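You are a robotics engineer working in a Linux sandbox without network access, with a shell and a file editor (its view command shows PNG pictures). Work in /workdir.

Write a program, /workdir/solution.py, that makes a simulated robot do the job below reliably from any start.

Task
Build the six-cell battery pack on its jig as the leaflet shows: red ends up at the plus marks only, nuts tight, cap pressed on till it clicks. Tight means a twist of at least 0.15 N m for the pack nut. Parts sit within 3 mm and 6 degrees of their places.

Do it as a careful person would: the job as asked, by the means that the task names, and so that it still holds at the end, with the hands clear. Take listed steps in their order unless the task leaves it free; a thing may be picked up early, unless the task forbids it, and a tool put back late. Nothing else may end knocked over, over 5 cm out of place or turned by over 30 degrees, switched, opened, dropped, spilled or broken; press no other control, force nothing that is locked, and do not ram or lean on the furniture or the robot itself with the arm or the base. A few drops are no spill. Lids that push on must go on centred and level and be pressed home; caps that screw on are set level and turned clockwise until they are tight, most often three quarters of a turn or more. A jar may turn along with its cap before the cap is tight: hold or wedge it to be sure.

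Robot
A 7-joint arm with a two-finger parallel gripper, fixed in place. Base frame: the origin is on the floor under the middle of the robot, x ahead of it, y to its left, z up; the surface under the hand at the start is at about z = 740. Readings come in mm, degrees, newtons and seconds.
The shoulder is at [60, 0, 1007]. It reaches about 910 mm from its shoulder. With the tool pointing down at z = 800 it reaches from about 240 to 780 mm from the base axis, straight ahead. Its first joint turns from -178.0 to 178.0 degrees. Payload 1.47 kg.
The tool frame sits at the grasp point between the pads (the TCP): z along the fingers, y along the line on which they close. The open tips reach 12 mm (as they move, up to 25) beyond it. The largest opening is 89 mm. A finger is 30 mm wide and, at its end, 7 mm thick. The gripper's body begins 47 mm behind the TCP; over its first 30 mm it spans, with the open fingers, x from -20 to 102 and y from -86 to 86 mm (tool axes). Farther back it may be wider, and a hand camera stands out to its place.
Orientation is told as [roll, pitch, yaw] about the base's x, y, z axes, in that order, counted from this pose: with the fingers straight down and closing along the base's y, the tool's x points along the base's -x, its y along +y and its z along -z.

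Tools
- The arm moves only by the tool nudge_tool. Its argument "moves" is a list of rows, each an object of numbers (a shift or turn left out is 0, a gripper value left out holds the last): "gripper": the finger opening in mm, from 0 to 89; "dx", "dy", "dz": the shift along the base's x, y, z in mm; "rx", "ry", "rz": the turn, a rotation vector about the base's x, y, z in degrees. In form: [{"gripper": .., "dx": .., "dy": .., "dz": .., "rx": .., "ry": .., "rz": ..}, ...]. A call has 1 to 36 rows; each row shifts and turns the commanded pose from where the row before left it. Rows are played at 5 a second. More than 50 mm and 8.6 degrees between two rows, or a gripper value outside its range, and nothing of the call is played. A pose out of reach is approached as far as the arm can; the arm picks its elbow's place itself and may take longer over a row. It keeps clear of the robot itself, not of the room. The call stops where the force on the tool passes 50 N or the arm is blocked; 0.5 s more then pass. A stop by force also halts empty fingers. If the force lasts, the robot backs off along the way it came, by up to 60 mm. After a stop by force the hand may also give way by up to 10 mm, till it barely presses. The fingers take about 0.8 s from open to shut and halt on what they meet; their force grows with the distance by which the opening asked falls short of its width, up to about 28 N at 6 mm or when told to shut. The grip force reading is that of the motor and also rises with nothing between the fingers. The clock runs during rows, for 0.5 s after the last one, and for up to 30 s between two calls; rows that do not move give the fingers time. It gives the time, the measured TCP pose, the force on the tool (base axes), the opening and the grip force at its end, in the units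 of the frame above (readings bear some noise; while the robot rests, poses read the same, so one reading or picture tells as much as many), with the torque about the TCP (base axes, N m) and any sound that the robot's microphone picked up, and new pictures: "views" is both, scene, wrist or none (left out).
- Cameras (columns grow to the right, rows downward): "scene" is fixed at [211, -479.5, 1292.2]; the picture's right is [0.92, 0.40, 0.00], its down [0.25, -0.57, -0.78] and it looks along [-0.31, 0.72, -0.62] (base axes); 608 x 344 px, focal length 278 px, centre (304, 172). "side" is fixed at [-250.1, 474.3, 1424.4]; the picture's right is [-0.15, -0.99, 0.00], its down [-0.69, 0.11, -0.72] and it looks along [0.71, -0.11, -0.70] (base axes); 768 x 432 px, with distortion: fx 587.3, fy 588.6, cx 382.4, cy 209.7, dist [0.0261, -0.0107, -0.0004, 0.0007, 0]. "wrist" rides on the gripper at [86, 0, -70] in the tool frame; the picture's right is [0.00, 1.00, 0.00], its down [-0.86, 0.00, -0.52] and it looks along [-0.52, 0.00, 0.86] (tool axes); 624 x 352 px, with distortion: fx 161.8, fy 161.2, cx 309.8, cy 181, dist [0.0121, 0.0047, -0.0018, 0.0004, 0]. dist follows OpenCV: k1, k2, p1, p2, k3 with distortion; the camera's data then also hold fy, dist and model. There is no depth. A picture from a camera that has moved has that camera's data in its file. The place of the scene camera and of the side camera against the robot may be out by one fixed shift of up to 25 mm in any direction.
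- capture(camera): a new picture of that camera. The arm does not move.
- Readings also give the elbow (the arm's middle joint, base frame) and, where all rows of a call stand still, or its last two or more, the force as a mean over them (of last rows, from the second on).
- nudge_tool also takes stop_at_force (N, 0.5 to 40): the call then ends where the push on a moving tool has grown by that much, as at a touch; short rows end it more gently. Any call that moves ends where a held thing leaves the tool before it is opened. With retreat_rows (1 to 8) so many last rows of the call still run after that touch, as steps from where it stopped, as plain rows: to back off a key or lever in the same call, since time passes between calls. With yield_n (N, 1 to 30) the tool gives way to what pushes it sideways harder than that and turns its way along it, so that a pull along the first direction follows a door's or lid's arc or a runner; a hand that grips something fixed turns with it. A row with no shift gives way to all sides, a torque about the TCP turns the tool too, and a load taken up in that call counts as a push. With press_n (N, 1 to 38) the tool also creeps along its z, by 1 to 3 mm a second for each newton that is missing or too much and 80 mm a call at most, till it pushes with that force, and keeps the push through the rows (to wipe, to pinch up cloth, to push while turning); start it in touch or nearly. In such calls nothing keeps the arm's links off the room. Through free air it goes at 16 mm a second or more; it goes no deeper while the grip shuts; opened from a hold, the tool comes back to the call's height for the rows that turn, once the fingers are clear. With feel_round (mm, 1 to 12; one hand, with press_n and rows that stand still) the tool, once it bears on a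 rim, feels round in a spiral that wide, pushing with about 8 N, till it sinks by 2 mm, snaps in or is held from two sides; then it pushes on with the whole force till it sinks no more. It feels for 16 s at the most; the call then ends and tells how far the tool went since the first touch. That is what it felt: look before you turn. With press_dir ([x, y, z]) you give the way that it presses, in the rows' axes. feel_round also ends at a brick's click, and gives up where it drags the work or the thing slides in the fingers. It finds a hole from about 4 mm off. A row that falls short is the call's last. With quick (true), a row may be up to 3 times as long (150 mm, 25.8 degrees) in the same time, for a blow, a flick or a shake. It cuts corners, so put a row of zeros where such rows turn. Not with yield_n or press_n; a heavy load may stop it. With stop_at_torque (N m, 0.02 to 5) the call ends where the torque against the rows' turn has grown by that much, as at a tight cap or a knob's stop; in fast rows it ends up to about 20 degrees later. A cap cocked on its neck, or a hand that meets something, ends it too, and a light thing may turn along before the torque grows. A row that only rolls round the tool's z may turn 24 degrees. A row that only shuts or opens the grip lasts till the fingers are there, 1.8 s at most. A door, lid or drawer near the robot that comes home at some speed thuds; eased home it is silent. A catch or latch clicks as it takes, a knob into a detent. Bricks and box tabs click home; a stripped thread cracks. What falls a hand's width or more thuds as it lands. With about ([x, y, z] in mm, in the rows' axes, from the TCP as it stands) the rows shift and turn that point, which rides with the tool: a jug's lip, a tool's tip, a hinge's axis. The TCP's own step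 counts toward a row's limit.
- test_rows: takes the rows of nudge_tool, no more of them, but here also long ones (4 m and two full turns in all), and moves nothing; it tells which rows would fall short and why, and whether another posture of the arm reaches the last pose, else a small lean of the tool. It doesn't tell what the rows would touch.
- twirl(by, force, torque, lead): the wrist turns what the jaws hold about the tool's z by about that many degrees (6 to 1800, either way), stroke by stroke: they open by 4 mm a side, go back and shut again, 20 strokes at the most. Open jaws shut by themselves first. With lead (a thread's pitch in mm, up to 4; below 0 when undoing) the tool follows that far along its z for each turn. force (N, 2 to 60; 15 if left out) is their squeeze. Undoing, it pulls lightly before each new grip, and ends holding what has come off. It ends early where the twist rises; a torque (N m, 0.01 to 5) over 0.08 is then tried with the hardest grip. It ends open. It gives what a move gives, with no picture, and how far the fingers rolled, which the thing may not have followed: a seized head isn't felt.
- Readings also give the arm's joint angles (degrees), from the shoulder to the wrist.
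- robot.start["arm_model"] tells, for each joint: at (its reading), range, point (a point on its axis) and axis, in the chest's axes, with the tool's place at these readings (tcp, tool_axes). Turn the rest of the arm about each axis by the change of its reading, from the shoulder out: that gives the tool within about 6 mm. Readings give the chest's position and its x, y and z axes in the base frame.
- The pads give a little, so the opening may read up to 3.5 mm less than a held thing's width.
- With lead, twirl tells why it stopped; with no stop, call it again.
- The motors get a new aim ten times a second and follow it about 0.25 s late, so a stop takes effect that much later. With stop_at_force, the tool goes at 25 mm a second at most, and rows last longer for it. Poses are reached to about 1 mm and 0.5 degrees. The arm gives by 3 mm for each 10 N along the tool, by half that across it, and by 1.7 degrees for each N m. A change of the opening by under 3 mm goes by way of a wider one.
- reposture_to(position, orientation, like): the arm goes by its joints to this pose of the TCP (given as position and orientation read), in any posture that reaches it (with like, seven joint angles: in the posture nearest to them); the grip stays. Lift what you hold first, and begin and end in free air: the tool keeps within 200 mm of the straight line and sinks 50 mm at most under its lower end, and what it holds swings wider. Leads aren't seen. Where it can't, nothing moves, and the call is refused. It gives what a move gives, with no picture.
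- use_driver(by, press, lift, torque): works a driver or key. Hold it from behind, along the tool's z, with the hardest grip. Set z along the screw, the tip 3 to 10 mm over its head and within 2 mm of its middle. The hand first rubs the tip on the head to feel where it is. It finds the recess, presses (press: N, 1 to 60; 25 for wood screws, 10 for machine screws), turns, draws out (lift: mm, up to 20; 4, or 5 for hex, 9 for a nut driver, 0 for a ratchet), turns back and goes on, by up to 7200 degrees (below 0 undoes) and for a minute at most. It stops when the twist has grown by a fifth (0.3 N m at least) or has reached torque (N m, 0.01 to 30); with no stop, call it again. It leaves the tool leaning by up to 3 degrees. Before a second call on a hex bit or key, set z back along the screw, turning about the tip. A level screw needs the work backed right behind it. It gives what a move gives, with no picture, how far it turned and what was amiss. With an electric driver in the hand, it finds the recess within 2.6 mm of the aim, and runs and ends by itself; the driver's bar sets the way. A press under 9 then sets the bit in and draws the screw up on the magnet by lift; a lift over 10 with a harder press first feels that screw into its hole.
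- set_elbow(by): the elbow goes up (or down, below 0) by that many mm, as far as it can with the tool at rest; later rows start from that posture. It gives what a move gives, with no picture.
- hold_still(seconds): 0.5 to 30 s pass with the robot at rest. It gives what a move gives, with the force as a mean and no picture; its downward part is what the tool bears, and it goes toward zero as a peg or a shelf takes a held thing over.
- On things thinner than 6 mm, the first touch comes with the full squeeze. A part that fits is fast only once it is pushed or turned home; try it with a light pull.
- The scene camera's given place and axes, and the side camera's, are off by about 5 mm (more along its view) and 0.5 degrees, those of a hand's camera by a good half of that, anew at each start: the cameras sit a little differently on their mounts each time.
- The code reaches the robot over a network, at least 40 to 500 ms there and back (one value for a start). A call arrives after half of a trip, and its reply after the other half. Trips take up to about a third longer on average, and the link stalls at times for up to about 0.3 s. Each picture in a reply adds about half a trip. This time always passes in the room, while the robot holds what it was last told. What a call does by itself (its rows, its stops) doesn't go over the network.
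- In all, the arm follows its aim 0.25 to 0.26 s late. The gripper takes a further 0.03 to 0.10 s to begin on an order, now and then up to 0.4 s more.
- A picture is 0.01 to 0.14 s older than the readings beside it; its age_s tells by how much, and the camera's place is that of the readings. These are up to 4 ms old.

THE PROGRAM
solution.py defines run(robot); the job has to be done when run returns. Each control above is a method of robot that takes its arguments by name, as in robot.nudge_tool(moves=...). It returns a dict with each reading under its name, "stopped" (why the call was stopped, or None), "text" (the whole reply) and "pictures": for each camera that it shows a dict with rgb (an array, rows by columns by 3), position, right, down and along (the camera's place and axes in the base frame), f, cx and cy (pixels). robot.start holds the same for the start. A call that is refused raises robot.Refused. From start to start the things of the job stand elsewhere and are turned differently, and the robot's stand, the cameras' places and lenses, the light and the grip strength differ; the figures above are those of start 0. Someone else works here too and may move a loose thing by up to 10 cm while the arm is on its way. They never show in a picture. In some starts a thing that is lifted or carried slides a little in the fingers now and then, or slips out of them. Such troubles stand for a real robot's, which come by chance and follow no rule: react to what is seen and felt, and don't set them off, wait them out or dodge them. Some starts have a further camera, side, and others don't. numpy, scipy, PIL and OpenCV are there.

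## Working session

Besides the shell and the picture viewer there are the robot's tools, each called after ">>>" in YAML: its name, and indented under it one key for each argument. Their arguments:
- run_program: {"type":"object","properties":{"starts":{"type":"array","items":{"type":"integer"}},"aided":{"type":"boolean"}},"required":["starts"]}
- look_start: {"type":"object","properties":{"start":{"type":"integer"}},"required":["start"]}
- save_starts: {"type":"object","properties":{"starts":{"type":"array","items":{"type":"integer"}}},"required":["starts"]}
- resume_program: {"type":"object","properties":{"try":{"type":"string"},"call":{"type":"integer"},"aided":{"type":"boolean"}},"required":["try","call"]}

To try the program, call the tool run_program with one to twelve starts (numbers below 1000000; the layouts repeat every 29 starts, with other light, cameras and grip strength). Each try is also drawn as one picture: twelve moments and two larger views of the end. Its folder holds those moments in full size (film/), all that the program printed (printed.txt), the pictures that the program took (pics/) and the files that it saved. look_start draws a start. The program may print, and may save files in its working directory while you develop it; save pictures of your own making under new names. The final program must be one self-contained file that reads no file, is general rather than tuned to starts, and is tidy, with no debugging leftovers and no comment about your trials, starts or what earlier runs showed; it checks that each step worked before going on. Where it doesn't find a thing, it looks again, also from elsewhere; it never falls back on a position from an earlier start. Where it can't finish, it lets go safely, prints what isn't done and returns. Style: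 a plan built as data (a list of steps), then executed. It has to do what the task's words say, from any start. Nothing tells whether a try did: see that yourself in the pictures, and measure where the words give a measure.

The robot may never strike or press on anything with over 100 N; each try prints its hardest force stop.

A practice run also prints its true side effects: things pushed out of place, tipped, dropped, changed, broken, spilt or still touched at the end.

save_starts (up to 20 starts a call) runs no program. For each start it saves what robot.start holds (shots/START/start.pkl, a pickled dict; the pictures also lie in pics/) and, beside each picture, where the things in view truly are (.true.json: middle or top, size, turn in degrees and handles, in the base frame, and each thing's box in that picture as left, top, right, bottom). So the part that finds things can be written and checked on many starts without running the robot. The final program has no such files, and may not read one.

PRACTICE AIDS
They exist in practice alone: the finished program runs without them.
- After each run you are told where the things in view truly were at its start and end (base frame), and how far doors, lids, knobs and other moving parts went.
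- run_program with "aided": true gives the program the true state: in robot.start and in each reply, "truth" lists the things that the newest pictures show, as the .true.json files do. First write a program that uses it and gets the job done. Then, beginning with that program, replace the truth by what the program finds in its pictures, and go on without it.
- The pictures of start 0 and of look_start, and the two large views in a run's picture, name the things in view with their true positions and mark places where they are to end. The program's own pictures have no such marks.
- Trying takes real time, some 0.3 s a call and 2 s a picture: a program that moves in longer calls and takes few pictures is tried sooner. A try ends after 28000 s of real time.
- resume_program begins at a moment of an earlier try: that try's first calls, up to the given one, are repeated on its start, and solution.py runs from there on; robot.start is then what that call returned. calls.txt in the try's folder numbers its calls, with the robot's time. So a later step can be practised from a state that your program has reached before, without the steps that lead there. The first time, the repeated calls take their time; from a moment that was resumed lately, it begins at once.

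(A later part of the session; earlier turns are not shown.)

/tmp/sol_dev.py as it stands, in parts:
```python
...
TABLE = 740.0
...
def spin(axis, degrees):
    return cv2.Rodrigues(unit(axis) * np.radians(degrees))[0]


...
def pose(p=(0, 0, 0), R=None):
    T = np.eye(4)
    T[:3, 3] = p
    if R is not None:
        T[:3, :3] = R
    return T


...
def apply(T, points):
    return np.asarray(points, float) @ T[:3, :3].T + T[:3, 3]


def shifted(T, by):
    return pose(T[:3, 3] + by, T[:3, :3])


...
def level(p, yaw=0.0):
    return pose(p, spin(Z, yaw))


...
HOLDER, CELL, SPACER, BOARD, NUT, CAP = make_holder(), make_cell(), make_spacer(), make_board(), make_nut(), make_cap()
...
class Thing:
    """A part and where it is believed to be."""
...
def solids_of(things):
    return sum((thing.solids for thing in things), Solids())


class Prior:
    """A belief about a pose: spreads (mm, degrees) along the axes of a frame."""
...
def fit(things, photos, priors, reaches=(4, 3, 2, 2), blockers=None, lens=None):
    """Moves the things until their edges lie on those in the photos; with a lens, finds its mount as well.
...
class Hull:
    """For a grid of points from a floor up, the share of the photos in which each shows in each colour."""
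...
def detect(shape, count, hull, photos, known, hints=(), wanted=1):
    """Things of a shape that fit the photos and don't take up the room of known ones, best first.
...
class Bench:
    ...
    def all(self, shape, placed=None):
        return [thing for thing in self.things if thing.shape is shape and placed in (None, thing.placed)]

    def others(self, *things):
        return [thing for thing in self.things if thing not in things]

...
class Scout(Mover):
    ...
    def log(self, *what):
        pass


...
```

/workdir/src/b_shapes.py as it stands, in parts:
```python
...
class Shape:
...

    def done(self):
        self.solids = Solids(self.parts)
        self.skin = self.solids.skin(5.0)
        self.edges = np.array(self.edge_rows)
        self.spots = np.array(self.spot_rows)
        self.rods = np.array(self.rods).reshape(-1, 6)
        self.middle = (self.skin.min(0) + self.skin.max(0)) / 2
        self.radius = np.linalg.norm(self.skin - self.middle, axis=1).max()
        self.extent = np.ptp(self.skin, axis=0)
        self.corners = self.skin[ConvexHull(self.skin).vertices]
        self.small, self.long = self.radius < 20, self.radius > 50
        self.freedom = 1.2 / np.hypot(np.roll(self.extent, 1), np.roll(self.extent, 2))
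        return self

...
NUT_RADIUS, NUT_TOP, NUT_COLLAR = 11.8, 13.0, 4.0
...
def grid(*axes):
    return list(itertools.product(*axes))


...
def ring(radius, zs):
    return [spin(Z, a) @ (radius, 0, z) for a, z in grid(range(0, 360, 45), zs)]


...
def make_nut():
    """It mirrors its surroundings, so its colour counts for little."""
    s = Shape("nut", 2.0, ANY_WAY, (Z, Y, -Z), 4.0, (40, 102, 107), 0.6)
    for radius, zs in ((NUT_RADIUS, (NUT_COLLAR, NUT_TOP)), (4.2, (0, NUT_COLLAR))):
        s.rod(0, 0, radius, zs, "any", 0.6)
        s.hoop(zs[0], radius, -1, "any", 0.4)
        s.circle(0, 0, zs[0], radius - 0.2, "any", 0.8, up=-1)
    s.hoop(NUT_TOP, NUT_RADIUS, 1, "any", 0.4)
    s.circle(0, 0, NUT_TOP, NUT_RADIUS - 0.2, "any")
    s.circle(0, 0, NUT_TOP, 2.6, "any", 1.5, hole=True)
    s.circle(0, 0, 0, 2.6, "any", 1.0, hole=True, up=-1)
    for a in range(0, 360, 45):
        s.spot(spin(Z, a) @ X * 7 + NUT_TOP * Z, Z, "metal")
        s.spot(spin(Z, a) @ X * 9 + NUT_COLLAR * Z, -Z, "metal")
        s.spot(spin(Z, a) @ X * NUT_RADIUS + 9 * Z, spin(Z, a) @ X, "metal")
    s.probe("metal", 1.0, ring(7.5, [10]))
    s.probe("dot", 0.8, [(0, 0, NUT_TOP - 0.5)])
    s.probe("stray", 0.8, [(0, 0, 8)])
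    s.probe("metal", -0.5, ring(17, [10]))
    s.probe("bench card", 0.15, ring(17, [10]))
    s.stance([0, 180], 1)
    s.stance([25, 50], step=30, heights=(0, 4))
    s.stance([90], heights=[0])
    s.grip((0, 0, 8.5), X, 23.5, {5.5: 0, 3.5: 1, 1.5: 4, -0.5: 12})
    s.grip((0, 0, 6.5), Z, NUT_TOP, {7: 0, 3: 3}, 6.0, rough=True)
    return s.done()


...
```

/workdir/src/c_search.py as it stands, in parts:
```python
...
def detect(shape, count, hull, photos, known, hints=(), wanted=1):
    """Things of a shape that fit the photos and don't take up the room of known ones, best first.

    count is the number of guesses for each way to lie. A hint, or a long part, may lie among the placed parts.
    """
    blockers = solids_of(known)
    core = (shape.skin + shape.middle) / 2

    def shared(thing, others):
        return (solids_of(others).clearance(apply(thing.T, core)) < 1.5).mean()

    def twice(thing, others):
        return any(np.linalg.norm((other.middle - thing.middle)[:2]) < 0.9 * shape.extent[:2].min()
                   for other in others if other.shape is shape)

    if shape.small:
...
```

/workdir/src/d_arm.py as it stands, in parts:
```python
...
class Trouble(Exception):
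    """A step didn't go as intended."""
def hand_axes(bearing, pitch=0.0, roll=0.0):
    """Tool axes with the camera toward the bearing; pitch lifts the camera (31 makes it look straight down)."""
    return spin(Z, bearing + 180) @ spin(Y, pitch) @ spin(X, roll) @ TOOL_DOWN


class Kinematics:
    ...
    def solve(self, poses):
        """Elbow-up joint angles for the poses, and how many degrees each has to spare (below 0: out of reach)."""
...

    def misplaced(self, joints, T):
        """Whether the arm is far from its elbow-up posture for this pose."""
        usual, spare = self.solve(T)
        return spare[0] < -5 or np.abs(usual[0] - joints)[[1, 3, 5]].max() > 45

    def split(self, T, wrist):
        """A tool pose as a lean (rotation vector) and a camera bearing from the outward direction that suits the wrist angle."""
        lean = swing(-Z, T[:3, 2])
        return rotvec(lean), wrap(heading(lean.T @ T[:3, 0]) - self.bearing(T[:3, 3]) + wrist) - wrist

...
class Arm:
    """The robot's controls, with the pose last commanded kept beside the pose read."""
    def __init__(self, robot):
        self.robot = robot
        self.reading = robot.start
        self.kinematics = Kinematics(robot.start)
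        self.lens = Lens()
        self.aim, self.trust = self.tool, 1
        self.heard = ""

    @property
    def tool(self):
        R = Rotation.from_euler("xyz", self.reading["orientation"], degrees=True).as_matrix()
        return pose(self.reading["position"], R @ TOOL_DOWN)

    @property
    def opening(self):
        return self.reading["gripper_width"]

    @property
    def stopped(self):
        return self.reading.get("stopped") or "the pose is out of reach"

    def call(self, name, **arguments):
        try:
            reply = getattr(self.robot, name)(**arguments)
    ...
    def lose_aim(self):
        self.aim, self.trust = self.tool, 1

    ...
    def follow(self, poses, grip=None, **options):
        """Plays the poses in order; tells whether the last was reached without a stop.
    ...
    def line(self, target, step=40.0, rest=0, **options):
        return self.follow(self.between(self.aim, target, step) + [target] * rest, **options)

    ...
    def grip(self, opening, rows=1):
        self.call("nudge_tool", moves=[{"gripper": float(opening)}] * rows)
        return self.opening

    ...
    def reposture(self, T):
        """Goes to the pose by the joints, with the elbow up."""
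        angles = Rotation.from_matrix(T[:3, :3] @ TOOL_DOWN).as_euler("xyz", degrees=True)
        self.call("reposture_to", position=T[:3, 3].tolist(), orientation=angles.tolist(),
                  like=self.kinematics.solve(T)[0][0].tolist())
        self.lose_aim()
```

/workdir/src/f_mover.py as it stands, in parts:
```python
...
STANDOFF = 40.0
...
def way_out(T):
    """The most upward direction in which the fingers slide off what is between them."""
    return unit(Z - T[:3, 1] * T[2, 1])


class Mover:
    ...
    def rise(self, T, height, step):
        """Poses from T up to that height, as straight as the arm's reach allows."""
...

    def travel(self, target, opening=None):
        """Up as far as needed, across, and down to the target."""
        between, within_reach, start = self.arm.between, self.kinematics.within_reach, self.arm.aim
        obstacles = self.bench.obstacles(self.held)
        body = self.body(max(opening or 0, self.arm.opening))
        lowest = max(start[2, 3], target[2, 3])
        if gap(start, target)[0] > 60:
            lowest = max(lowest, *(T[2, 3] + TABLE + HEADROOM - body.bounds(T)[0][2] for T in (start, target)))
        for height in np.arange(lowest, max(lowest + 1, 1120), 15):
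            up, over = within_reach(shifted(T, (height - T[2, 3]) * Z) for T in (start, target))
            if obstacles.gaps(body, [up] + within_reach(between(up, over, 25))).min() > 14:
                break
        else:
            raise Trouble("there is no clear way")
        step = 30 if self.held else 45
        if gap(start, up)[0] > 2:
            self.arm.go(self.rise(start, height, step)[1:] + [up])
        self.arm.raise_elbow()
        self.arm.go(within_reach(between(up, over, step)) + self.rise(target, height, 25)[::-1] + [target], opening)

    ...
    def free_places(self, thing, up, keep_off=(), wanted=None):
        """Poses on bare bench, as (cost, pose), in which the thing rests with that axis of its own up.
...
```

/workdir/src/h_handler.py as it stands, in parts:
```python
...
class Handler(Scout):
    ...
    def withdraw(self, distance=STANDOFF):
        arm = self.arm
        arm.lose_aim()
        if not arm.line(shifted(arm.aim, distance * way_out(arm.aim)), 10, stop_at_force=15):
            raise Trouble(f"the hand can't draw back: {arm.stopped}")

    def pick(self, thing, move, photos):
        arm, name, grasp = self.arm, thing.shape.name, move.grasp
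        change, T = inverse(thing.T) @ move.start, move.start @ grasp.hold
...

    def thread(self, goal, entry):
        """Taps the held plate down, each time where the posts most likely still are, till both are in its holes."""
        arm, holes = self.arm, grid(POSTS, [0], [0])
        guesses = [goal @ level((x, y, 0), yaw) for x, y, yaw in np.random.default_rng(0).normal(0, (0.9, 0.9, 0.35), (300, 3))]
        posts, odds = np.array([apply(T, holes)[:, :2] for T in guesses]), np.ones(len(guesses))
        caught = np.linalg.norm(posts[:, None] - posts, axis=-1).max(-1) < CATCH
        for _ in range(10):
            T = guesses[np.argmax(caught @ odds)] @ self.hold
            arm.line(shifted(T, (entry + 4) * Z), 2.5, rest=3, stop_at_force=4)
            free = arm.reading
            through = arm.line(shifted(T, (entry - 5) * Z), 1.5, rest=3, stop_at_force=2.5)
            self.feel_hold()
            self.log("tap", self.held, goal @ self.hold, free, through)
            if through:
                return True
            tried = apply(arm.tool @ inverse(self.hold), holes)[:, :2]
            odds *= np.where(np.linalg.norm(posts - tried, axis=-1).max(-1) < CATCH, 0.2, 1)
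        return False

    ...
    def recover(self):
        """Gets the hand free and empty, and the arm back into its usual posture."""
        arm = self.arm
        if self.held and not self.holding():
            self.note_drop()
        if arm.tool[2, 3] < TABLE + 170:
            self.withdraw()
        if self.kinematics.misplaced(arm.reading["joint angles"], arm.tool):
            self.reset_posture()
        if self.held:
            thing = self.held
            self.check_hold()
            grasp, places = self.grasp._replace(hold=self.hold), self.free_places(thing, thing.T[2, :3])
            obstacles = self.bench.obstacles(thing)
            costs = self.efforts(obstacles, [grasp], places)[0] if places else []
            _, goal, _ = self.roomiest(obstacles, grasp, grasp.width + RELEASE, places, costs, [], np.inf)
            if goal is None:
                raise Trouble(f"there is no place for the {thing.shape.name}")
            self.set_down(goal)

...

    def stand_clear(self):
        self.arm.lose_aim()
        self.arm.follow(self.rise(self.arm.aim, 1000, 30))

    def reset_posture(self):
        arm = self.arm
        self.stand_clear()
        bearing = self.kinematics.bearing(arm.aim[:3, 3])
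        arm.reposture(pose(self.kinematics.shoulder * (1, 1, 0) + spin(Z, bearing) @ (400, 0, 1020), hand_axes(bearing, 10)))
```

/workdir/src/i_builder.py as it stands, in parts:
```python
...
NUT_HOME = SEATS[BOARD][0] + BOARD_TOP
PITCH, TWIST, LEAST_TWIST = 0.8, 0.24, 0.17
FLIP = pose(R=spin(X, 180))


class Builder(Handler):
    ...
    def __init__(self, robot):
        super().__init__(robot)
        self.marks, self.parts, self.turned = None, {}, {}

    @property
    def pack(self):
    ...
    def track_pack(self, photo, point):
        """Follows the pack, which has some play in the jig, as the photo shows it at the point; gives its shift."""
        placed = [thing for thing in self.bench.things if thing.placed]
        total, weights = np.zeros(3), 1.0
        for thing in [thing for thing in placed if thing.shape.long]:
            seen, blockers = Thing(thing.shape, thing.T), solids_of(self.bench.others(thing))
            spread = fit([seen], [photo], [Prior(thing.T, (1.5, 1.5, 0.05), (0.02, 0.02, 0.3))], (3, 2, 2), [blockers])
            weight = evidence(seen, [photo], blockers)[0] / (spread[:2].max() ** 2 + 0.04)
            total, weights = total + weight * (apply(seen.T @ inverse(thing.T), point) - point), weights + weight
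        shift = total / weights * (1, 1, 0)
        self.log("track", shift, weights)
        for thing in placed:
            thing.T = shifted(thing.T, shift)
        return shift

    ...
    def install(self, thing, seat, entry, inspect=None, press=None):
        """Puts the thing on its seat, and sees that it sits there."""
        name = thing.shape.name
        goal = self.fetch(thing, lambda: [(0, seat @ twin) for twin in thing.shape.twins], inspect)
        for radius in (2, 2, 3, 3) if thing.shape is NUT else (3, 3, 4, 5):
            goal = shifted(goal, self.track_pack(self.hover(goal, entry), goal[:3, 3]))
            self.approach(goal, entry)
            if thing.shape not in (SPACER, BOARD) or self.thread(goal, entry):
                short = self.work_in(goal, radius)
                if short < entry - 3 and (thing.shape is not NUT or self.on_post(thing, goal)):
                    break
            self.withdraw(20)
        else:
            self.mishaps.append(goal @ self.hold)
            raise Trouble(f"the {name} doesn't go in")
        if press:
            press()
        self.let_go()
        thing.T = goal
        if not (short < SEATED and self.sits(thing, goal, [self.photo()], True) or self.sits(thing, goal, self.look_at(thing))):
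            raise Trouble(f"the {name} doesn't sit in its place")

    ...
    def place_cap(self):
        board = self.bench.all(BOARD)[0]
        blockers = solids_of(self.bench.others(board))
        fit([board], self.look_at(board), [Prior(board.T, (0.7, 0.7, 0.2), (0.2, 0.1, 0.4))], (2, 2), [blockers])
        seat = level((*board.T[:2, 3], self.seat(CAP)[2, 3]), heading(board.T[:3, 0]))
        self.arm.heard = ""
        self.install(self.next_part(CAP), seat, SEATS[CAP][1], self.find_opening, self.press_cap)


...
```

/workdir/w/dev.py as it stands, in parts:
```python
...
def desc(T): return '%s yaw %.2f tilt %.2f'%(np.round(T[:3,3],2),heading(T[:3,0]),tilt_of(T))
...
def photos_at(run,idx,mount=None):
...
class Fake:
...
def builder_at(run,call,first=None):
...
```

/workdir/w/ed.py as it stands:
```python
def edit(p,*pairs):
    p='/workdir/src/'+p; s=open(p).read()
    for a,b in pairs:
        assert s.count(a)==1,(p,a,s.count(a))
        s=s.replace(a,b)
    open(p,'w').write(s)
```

View /workdir/w/o.png

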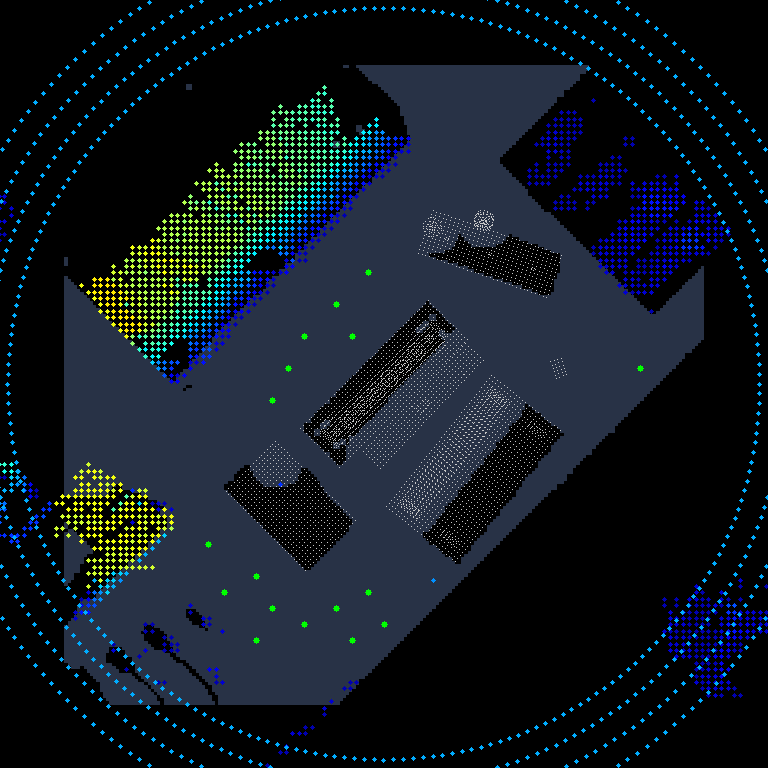

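```bash
cd /workdir/w && python3 - <<'EOF'
from ed import edit
edit('b_shapes.py',
("""        self.radius = np.linalg.norm(self.skin - self.middle, axis=1).max()
""","""        self.core = (self.skin + self.middle) / 2 if core is None else np.array(core)
        self.radius = np.linalg.norm(self.skin - self.middle, axis=1).max()
"""),
("""    def done(self):
""","""    def done(self, core=None):
        \"\"\"core: points well inside the part, where no other thing can be.\"\"\"
"""),
("""    s.grip((0, 0, 6.5), Z, NUT_TOP, {7: 0, 3: 3}, 6.0, rough=True)
    return s.done()""","""    s.grip((0, 0, 6.5), Z, NUT_TOP, {7: 0, 3: 3}, 6.0, rough=True)
    return s.done(core=ring(7, (7, 10)))"""))
edit('c_search.py',
("""    core = (shape.skin + shape.middle) / 2
""",""),
("apply(thing.T, core)","apply(thing.T, shape.core)"))
edit('f_mover.py',
("""    def travel(self, target, opening=None):
        \"\"\"Up as far as needed, across, and down to the target.\"\"\"
""","""    def stand_clear(self):
        self.arm.lose_aim()
        self.arm.follow(self.rise(self.arm.aim, 1000, 30))

    def reset_posture(self):
        arm = self.arm
        self.stand_clear()
        bearing = self.kinematics.bearing(arm.aim[:3, 3])
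        arm.reposture(pose(self.kinematics.shoulder * (1, 1, 0) + spin(Z, bearing) @ (400, 0, 1020), hand_axes(bearing, 10)))

    def travel(self, target, opening=None):
        \"\"\"Up as far as needed, across, and down to the target.\"\"\"
        if self.arm.contorted:
            self.reset_posture()
"""))
edit('h_handler.py',
("""
    def stand_clear(self):
        self.arm.lose_aim()
        self.arm.follow(self.rise(self.arm.aim, 1000, 30))

    def reset_posture(self):
        arm = self.arm
        self.stand_clear()
        bearing = self.kinematics.bearing(arm.aim[:3, 3])
        arm.reposture(pose(self.kinematics.shoulder * (1, 1, 0) + spin(Z, bearing) @ (400, 0, 1020), hand_axes(bearing, 10)))
""",""),
("""        if arm.tool[2, 3] < TABLE + 170:
            self.withdraw()
        if self.kinematics.misplaced(arm.reading["joint angles"], arm.tool):
            self.reset_posture()
""","""        arm.lose_aim()
        if arm.tool[2, 3] < TABLE + 170 and not arm.line(shifted(arm.aim, STANDOFF * way_out(arm.aim)), 10, stop_at_force=15):
            if arm.reading["stopped"]:
                raise Trouble(f"the hand can't draw back: {arm.stopped}")
            self.reset_posture()
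"""),
("""            grasp, places = self.grasp._replace(hold=self.hold), self.free_places(thing, thing.T[2, :3])
            obstacles = self.bench.obstacles(thing)
""","""            # The finger tips may reach below the thing, and then meet the bench first.
            places = [(cost + lift, shifted(T, lift * Z)) for (cost, T), lift in grid(self.free_places(thing, thing.T[2, :3]), (0, 7))]
            grasp, obstacles = self.grasp._replace(hold=self.hold), self.bench.obstacles(thing)
"""),
("""    def thread(self, goal, entry):""","""    def thread(self, goal, entry, radius):"""),
("""        guesses = [goal @ level((x, y, 0), yaw) for x, y, yaw in np.random.default_rng(0).normal(0, (0.9, 0.9, 0.35), (300, 3))]
""","""        errors = np.random.default_rng(0).normal(0, (0.3 * radius, 0.3 * radius, 0.35), (300, 3))
        guesses = [goal @ level((x, y, 0), yaw) for x, y, yaw in errors]
"""))
edit('d_arm.py',
("""    def misplaced(self, joints, T):
        \"\"\"Whether the arm is far from its elbow-up posture for this pose.\"\"\"
        usual, spare = self.solve(T)
        return spare[0] < -5 or np.abs(usual[0] - joints)[[1, 3, 5]].max() > 45

""",""),
("""    @property
    def stopped(self):""","""    @property
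    def contorted(self):
        \"\"\"Whether the arm is far from its elbow-up posture for the pose it is in.\"\"\"
        usual, spare = self.kinematics.solve(self.tool)
        return spare[0] < -10 or np.abs(usual[0] - self.reading["joint angles"])[[1, 3, 5]].max() > 60

    @property
    def stopped(self):"""))
edit('i_builder.py',
("""        self.marks, self.parts, self.turned = None, {}, {}
""","""        self.marks, self.parts, self.turned = None, {}, {}
        self.drift = np.zeros(3)
"""),
("""        \"\"\"Follows the pack, which has some play in the jig, as the photo shows it at the point; gives its shift.\"\"\"
        placed = [thing for thing in self.bench.things if thing.placed]
        total, weights = np.zeros(3), 1.0
""","""        \"\"\"Follows the pack within its play in the jig, as the photo shows it at the point; gives its shift.\"\"\"
        placed, back = [thing for thing in self.bench.things if thing.placed], -self.drift / 2
        total, weights = back, 1.0
"""),
("""            seen, blockers = Thing(thing.shape, thing.T), solids_of(self.bench.others(thing))
            spread = fit([seen], [photo], [Prior(thing.T, (1.5""","""            seen, blockers = Thing(thing.shape, shifted(thing.T, back)), solids_of(self.bench.others(thing))
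            spread = fit([seen], [photo], [Prior(seen.T, (1.5"""),
("""        shift = total / weights * (1, 1, 0)
""","""        shift = np.clip(self.drift + total / weights * (1, 1, 0), -PLAY, PLAY) - self.drift
        self.drift = self.drift + shift
"""),
("PITCH, TWIST, LEAST_TWIST = 0.8, 0.24, 0.17\n","PITCH, TWIST, LEAST_TWIST = 0.8, 0.24, 0.17\nPLAY = 1.3\n"),
("self.thread(goal, entry):","self.thread(goal, entry, radius):"),
("(3, 3, 4, 5):","(3, 4, 4, 5):"),
("""        self.arm.heard = ""
""","""        self.arm.heard, self.drift = "", np.zeros(3)
"""))
EOF
cat > t37.py <<'EOF'
from dev import *
import glob
for f in sorted(glob.glob('/workdir/runs/03[034]*/log.pkl')):
    L=pickle.load(open(f,'rb')); arm=Arm(Fake(L[0][1])); out=[]; mx=0
    for i,(t,r) in enumerate(L):
        if 'joint angles' not in r or i<4: continue
        arm.reading=r
        u,s=arm.kinematics.solve(arm.tool); d=np.abs(u[0]-r['joint angles'])[[1,3,5]].max()
        if s[0]<-5 or d>45: out.append((i,round(s[0]),round(d)))
    print(f.split('/')[3],out[:12])
EOF
python3 t37.py
```

```text
030_start22 [(269, -30, 1), (270, -29, 1), (271, -29, 1), (301, -10, 0), (302, -11, 0), (303, -11, 0), (304, -11, 0), (305, -11, 0), (306, -11, 0)]
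030_start23 [(312, -11, 0), (313, -11, 0), (314, -11, 0), (315, -11, 0), (316, -11, 0), (317, -11, 0)]
030_start24 [(266, -21, 7), (267, -20, 8), (268, -20, 8), (311, -29, 1), (312, -29, 1), (313, -29, 1), (314, -11, 0), (315, -12, 0), (316, -12, 0)]
030_start25 [(308, -19, 7), (309, -20, 7), (310, -19, 7), (342, -20, 6), (343, -20, 6), (344, -20, 6), (345, -20, 6), (346, -19, 6), (347, -19, 6)]
030_start27 [(274, -21, 6), (275, -20, 6), (276, -20, 6), (309, -21, 5), (310, -19, 6), (311, -19, 6), (312, -18, 4), (313, -18, 3), (314, -18, 3)]
030_start28 []
030_start38 [(71, 23, 45), (73, 24, 54), (74, 11, 102), (75, 12, 98), (77, 9, 105), (78, 27, 77), (88, 18, 63), (101, 29, 46), (104, 25, 48), (179, 27, 47), (205, 25, 48), (216, 28, 52)]
030_start63 [(294, -20, 6), (295, -19, 6), (296, -19, 6), (329, -29, 1), (330, -30, 1), (331, -30, 1), (332, -30, 1), (333, -29, 1), (334, -29, 1)]
033_start101 [(289, -19, 7), (290, -19, 7), (291, -19, 6), (650, -20, 6), (651, -19, 6), (652, -19, 6), (653, -19, 7), (654, -18, 7), (655, -18, 7)]
033_start102 [(288, -10, 0), (289, -10, 0), (290, -10, 0), (323, -29, 1), (324, -28, 1), (325, -28, 1), (326, -12, 0), (327, -13, 0), (328, -13, 0)]
033_start103 [(361, -11, 0), (362, -11, 0), (363, -11, 0), (364, -11, 1), (365, -11, 1), (366, -11, 1)]
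033_start104 [(291, -21, 5), (292, -20, 5), (293, -20, 5), (328, -29, 2), (329, -30, 2), (330, -30, 2), (331, -29, 2), (332, -29, 2), (333, -29, 2)]
033_start105 [(275, -30, 1), (276, -30, 1), (277, -30, 1), (308, -21, 5), (309, -20, 5), (310, -20, 6), (311, -18, 7), (312, -19, 7), (313, -19, 7)]
033_start34 [(541, -10, 0), (542, -10, 0), (543, -10, 0), (578, -30, 1), (579, -30, 1), (580, -30, 1), (581, -29, 1), (582, -29, 1), (583, -29, 1)]
033_start5 [(290, -90, 7), (293, -90, 5), (309, -20, 5), (310, -20, 5), (311, -19, 6), (344, -30, 1), (345, -30, 1), (346, -29, 1), (347, -29, 1), (348, -29, 1), (349, -29, 1)]
033_start9 [(303, -11, 0), (304, -11, 0), (305, -11, 0)]
034_start106 [(334, -10, 0), (335, -10, 0), (336, -10, 0)]
034_start107 [(347, -20, 5), (348, -20, 6), (349, -19, 5), (379, -29, 2), (380, -29, 2), (381, -29, 2), (382, -28, 2), (383, -28, 2), (384, -28, 2), (385, -6, 1), (386, -6, 1), (387, -6, 1)]
034_start108 [(274, -20, 6), (275, -20, 6), (276, -20, 6), (336, -30, 2), (337, -30, 2), (338, -30, 2), (339, -29, 2), (340, -29, 2), (341, -29, 2)]
034_start109 [(472, -30, 1), (473, -30, 1), (474, -29, 1), (504, -10, 0), (505, -10, 0), (506, -11, 0), (507, -10, 0), (508, -12, 0), (509, -12, 0)]
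034_start110 [(286, -10, 0), (287, -11, 0), (288, -11, 0), (336, -10, 0), (337, -11, 0), (338, -11, 0), (339, -10, 0), (340, -11, 0), (341, -11, 0)]
034_start111 [(380, -9, 0), (381, -10, 0), (382, -10, 0)]
034_start112 [(288, 65, 124), (290, 65, 121), (291, 64, 141), (292, 61, 144), (293, 59, 145), (294, 58, 147), (436, -11, 0), (437, -10, 0), (438, -11, 0), (468, -20, 6), (469, -19, 6), (470, -20, 6)]
034_start113 [(312, -19, 6), (313, -19, 6), (314, -19, 6), (345, -29, 2), (346, -29, 2), (347, -29, 2), (348, -30, 2), (349, -29, 2), (350, -29, 2), (373, -8, 1), (374, -9, 1), (375, -9, 1)]
```

```bash
cd /workdir/w && python3 - <<'EOF'
from ed import edit
edit('d_arm.py',
("""        usual, spare = self.kinematics.solve(self.tool)
        return spare[0] < -10 or np.abs(usual[0] - self.reading["joint angles"])[[1, 3, 5]].max() > 60
""","""        usual = self.kinematics.solve(self.tool)[0][0]
        return np.abs(usual - self.reading["joint angles"])[[1, 3, 5]].max() > 60
"""))
edit('h_handler.py',
("""        arm.lose_aim()
        if arm.tool[2, 3] < TABLE + 170 and not arm.line(shifted(arm.aim, STANDOFF * way_out(arm.aim)), 10, stop_at_force=15):
            if arm.reading["stopped"]:
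                raise Trouble(f"the hand can't draw back: {arm.stopped}")
            self.reset_posture()
""","""        cramped = "out of reach" in arm.reading["text"]
        if arm.tool[2, 3] < TABLE + 170:
            self.withdraw()
        if cramped:
            self.reset_posture()
"""),
("""        if not arm.line(shifted(arm.aim, distance * way_out(arm.aim)), 10, stop_at_force=15):
            raise""","""        if not arm.line(shifted(arm.aim, distance * way_out(arm.aim)), 10, stop_at_force=15) and arm.reading["stopped"]:
            raise"""))
EOF
python3 - <<'EOF'
import pickle
L=pickle.load(open('/workdir/runs/034_start112/log.pkl','rb'))
print(L[0][1].keys()); print(L[0][1].get('text','NO TEXT')[:100]); print(L[289][1].keys())
EOF
python3 t30.py | tail -1; cat > t38.py <<'EOF'
from dev import *
run='/workdir/runs/034_start111'
B=builder_at(run,237)
P,_=photos_at(run,range(237,267),B.arm.lens.mount)
nut=[t for t in B.bench.all(NUT) if not t.placed and t.T[1,3]<100][0]
for Q in (P[:3],P[-3:]):
    print([(round(o.score,2),round(o.likeness,2),desc(o.T)) for o in detect(NUT,2,Hull(Q,nut.middle,130,3),Q,B.bench.others(nut),[nut.T])])
EOF
python3 t38.py; ./mk.sh b1.py
```

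```text
dict_keys(['stopped', 'text', 'time_s', 'position', 'orientation', 'force', 'wrist_torque', 'gripper_width', 'grasp_force', 'joint angles', 'elbow', 'chest position', 'chest axes', 'truth', 'pictures', 'arm_model'])
time_s: 0.0
position: [227.8, 374.1, 1029.0]
orientation: [0.0, 0.0, 0.0]
force: [0.4, 0.0, 0.2]
wri
dict_keys(['stopped', 'text', 'taken', 'truth', 'pictures', '_call'])
shared 0.33636363636363636 0.0
[(np.float64(0.7), np.float64(1.86), '[621.14  87.   745.74] yaw -94.36 tilt 0.00')]
[(np.float64(0.7), np.float64(1.9), '[621.08  86.76 745.9 ] yaw -70.69 tilt 0.00')]
```

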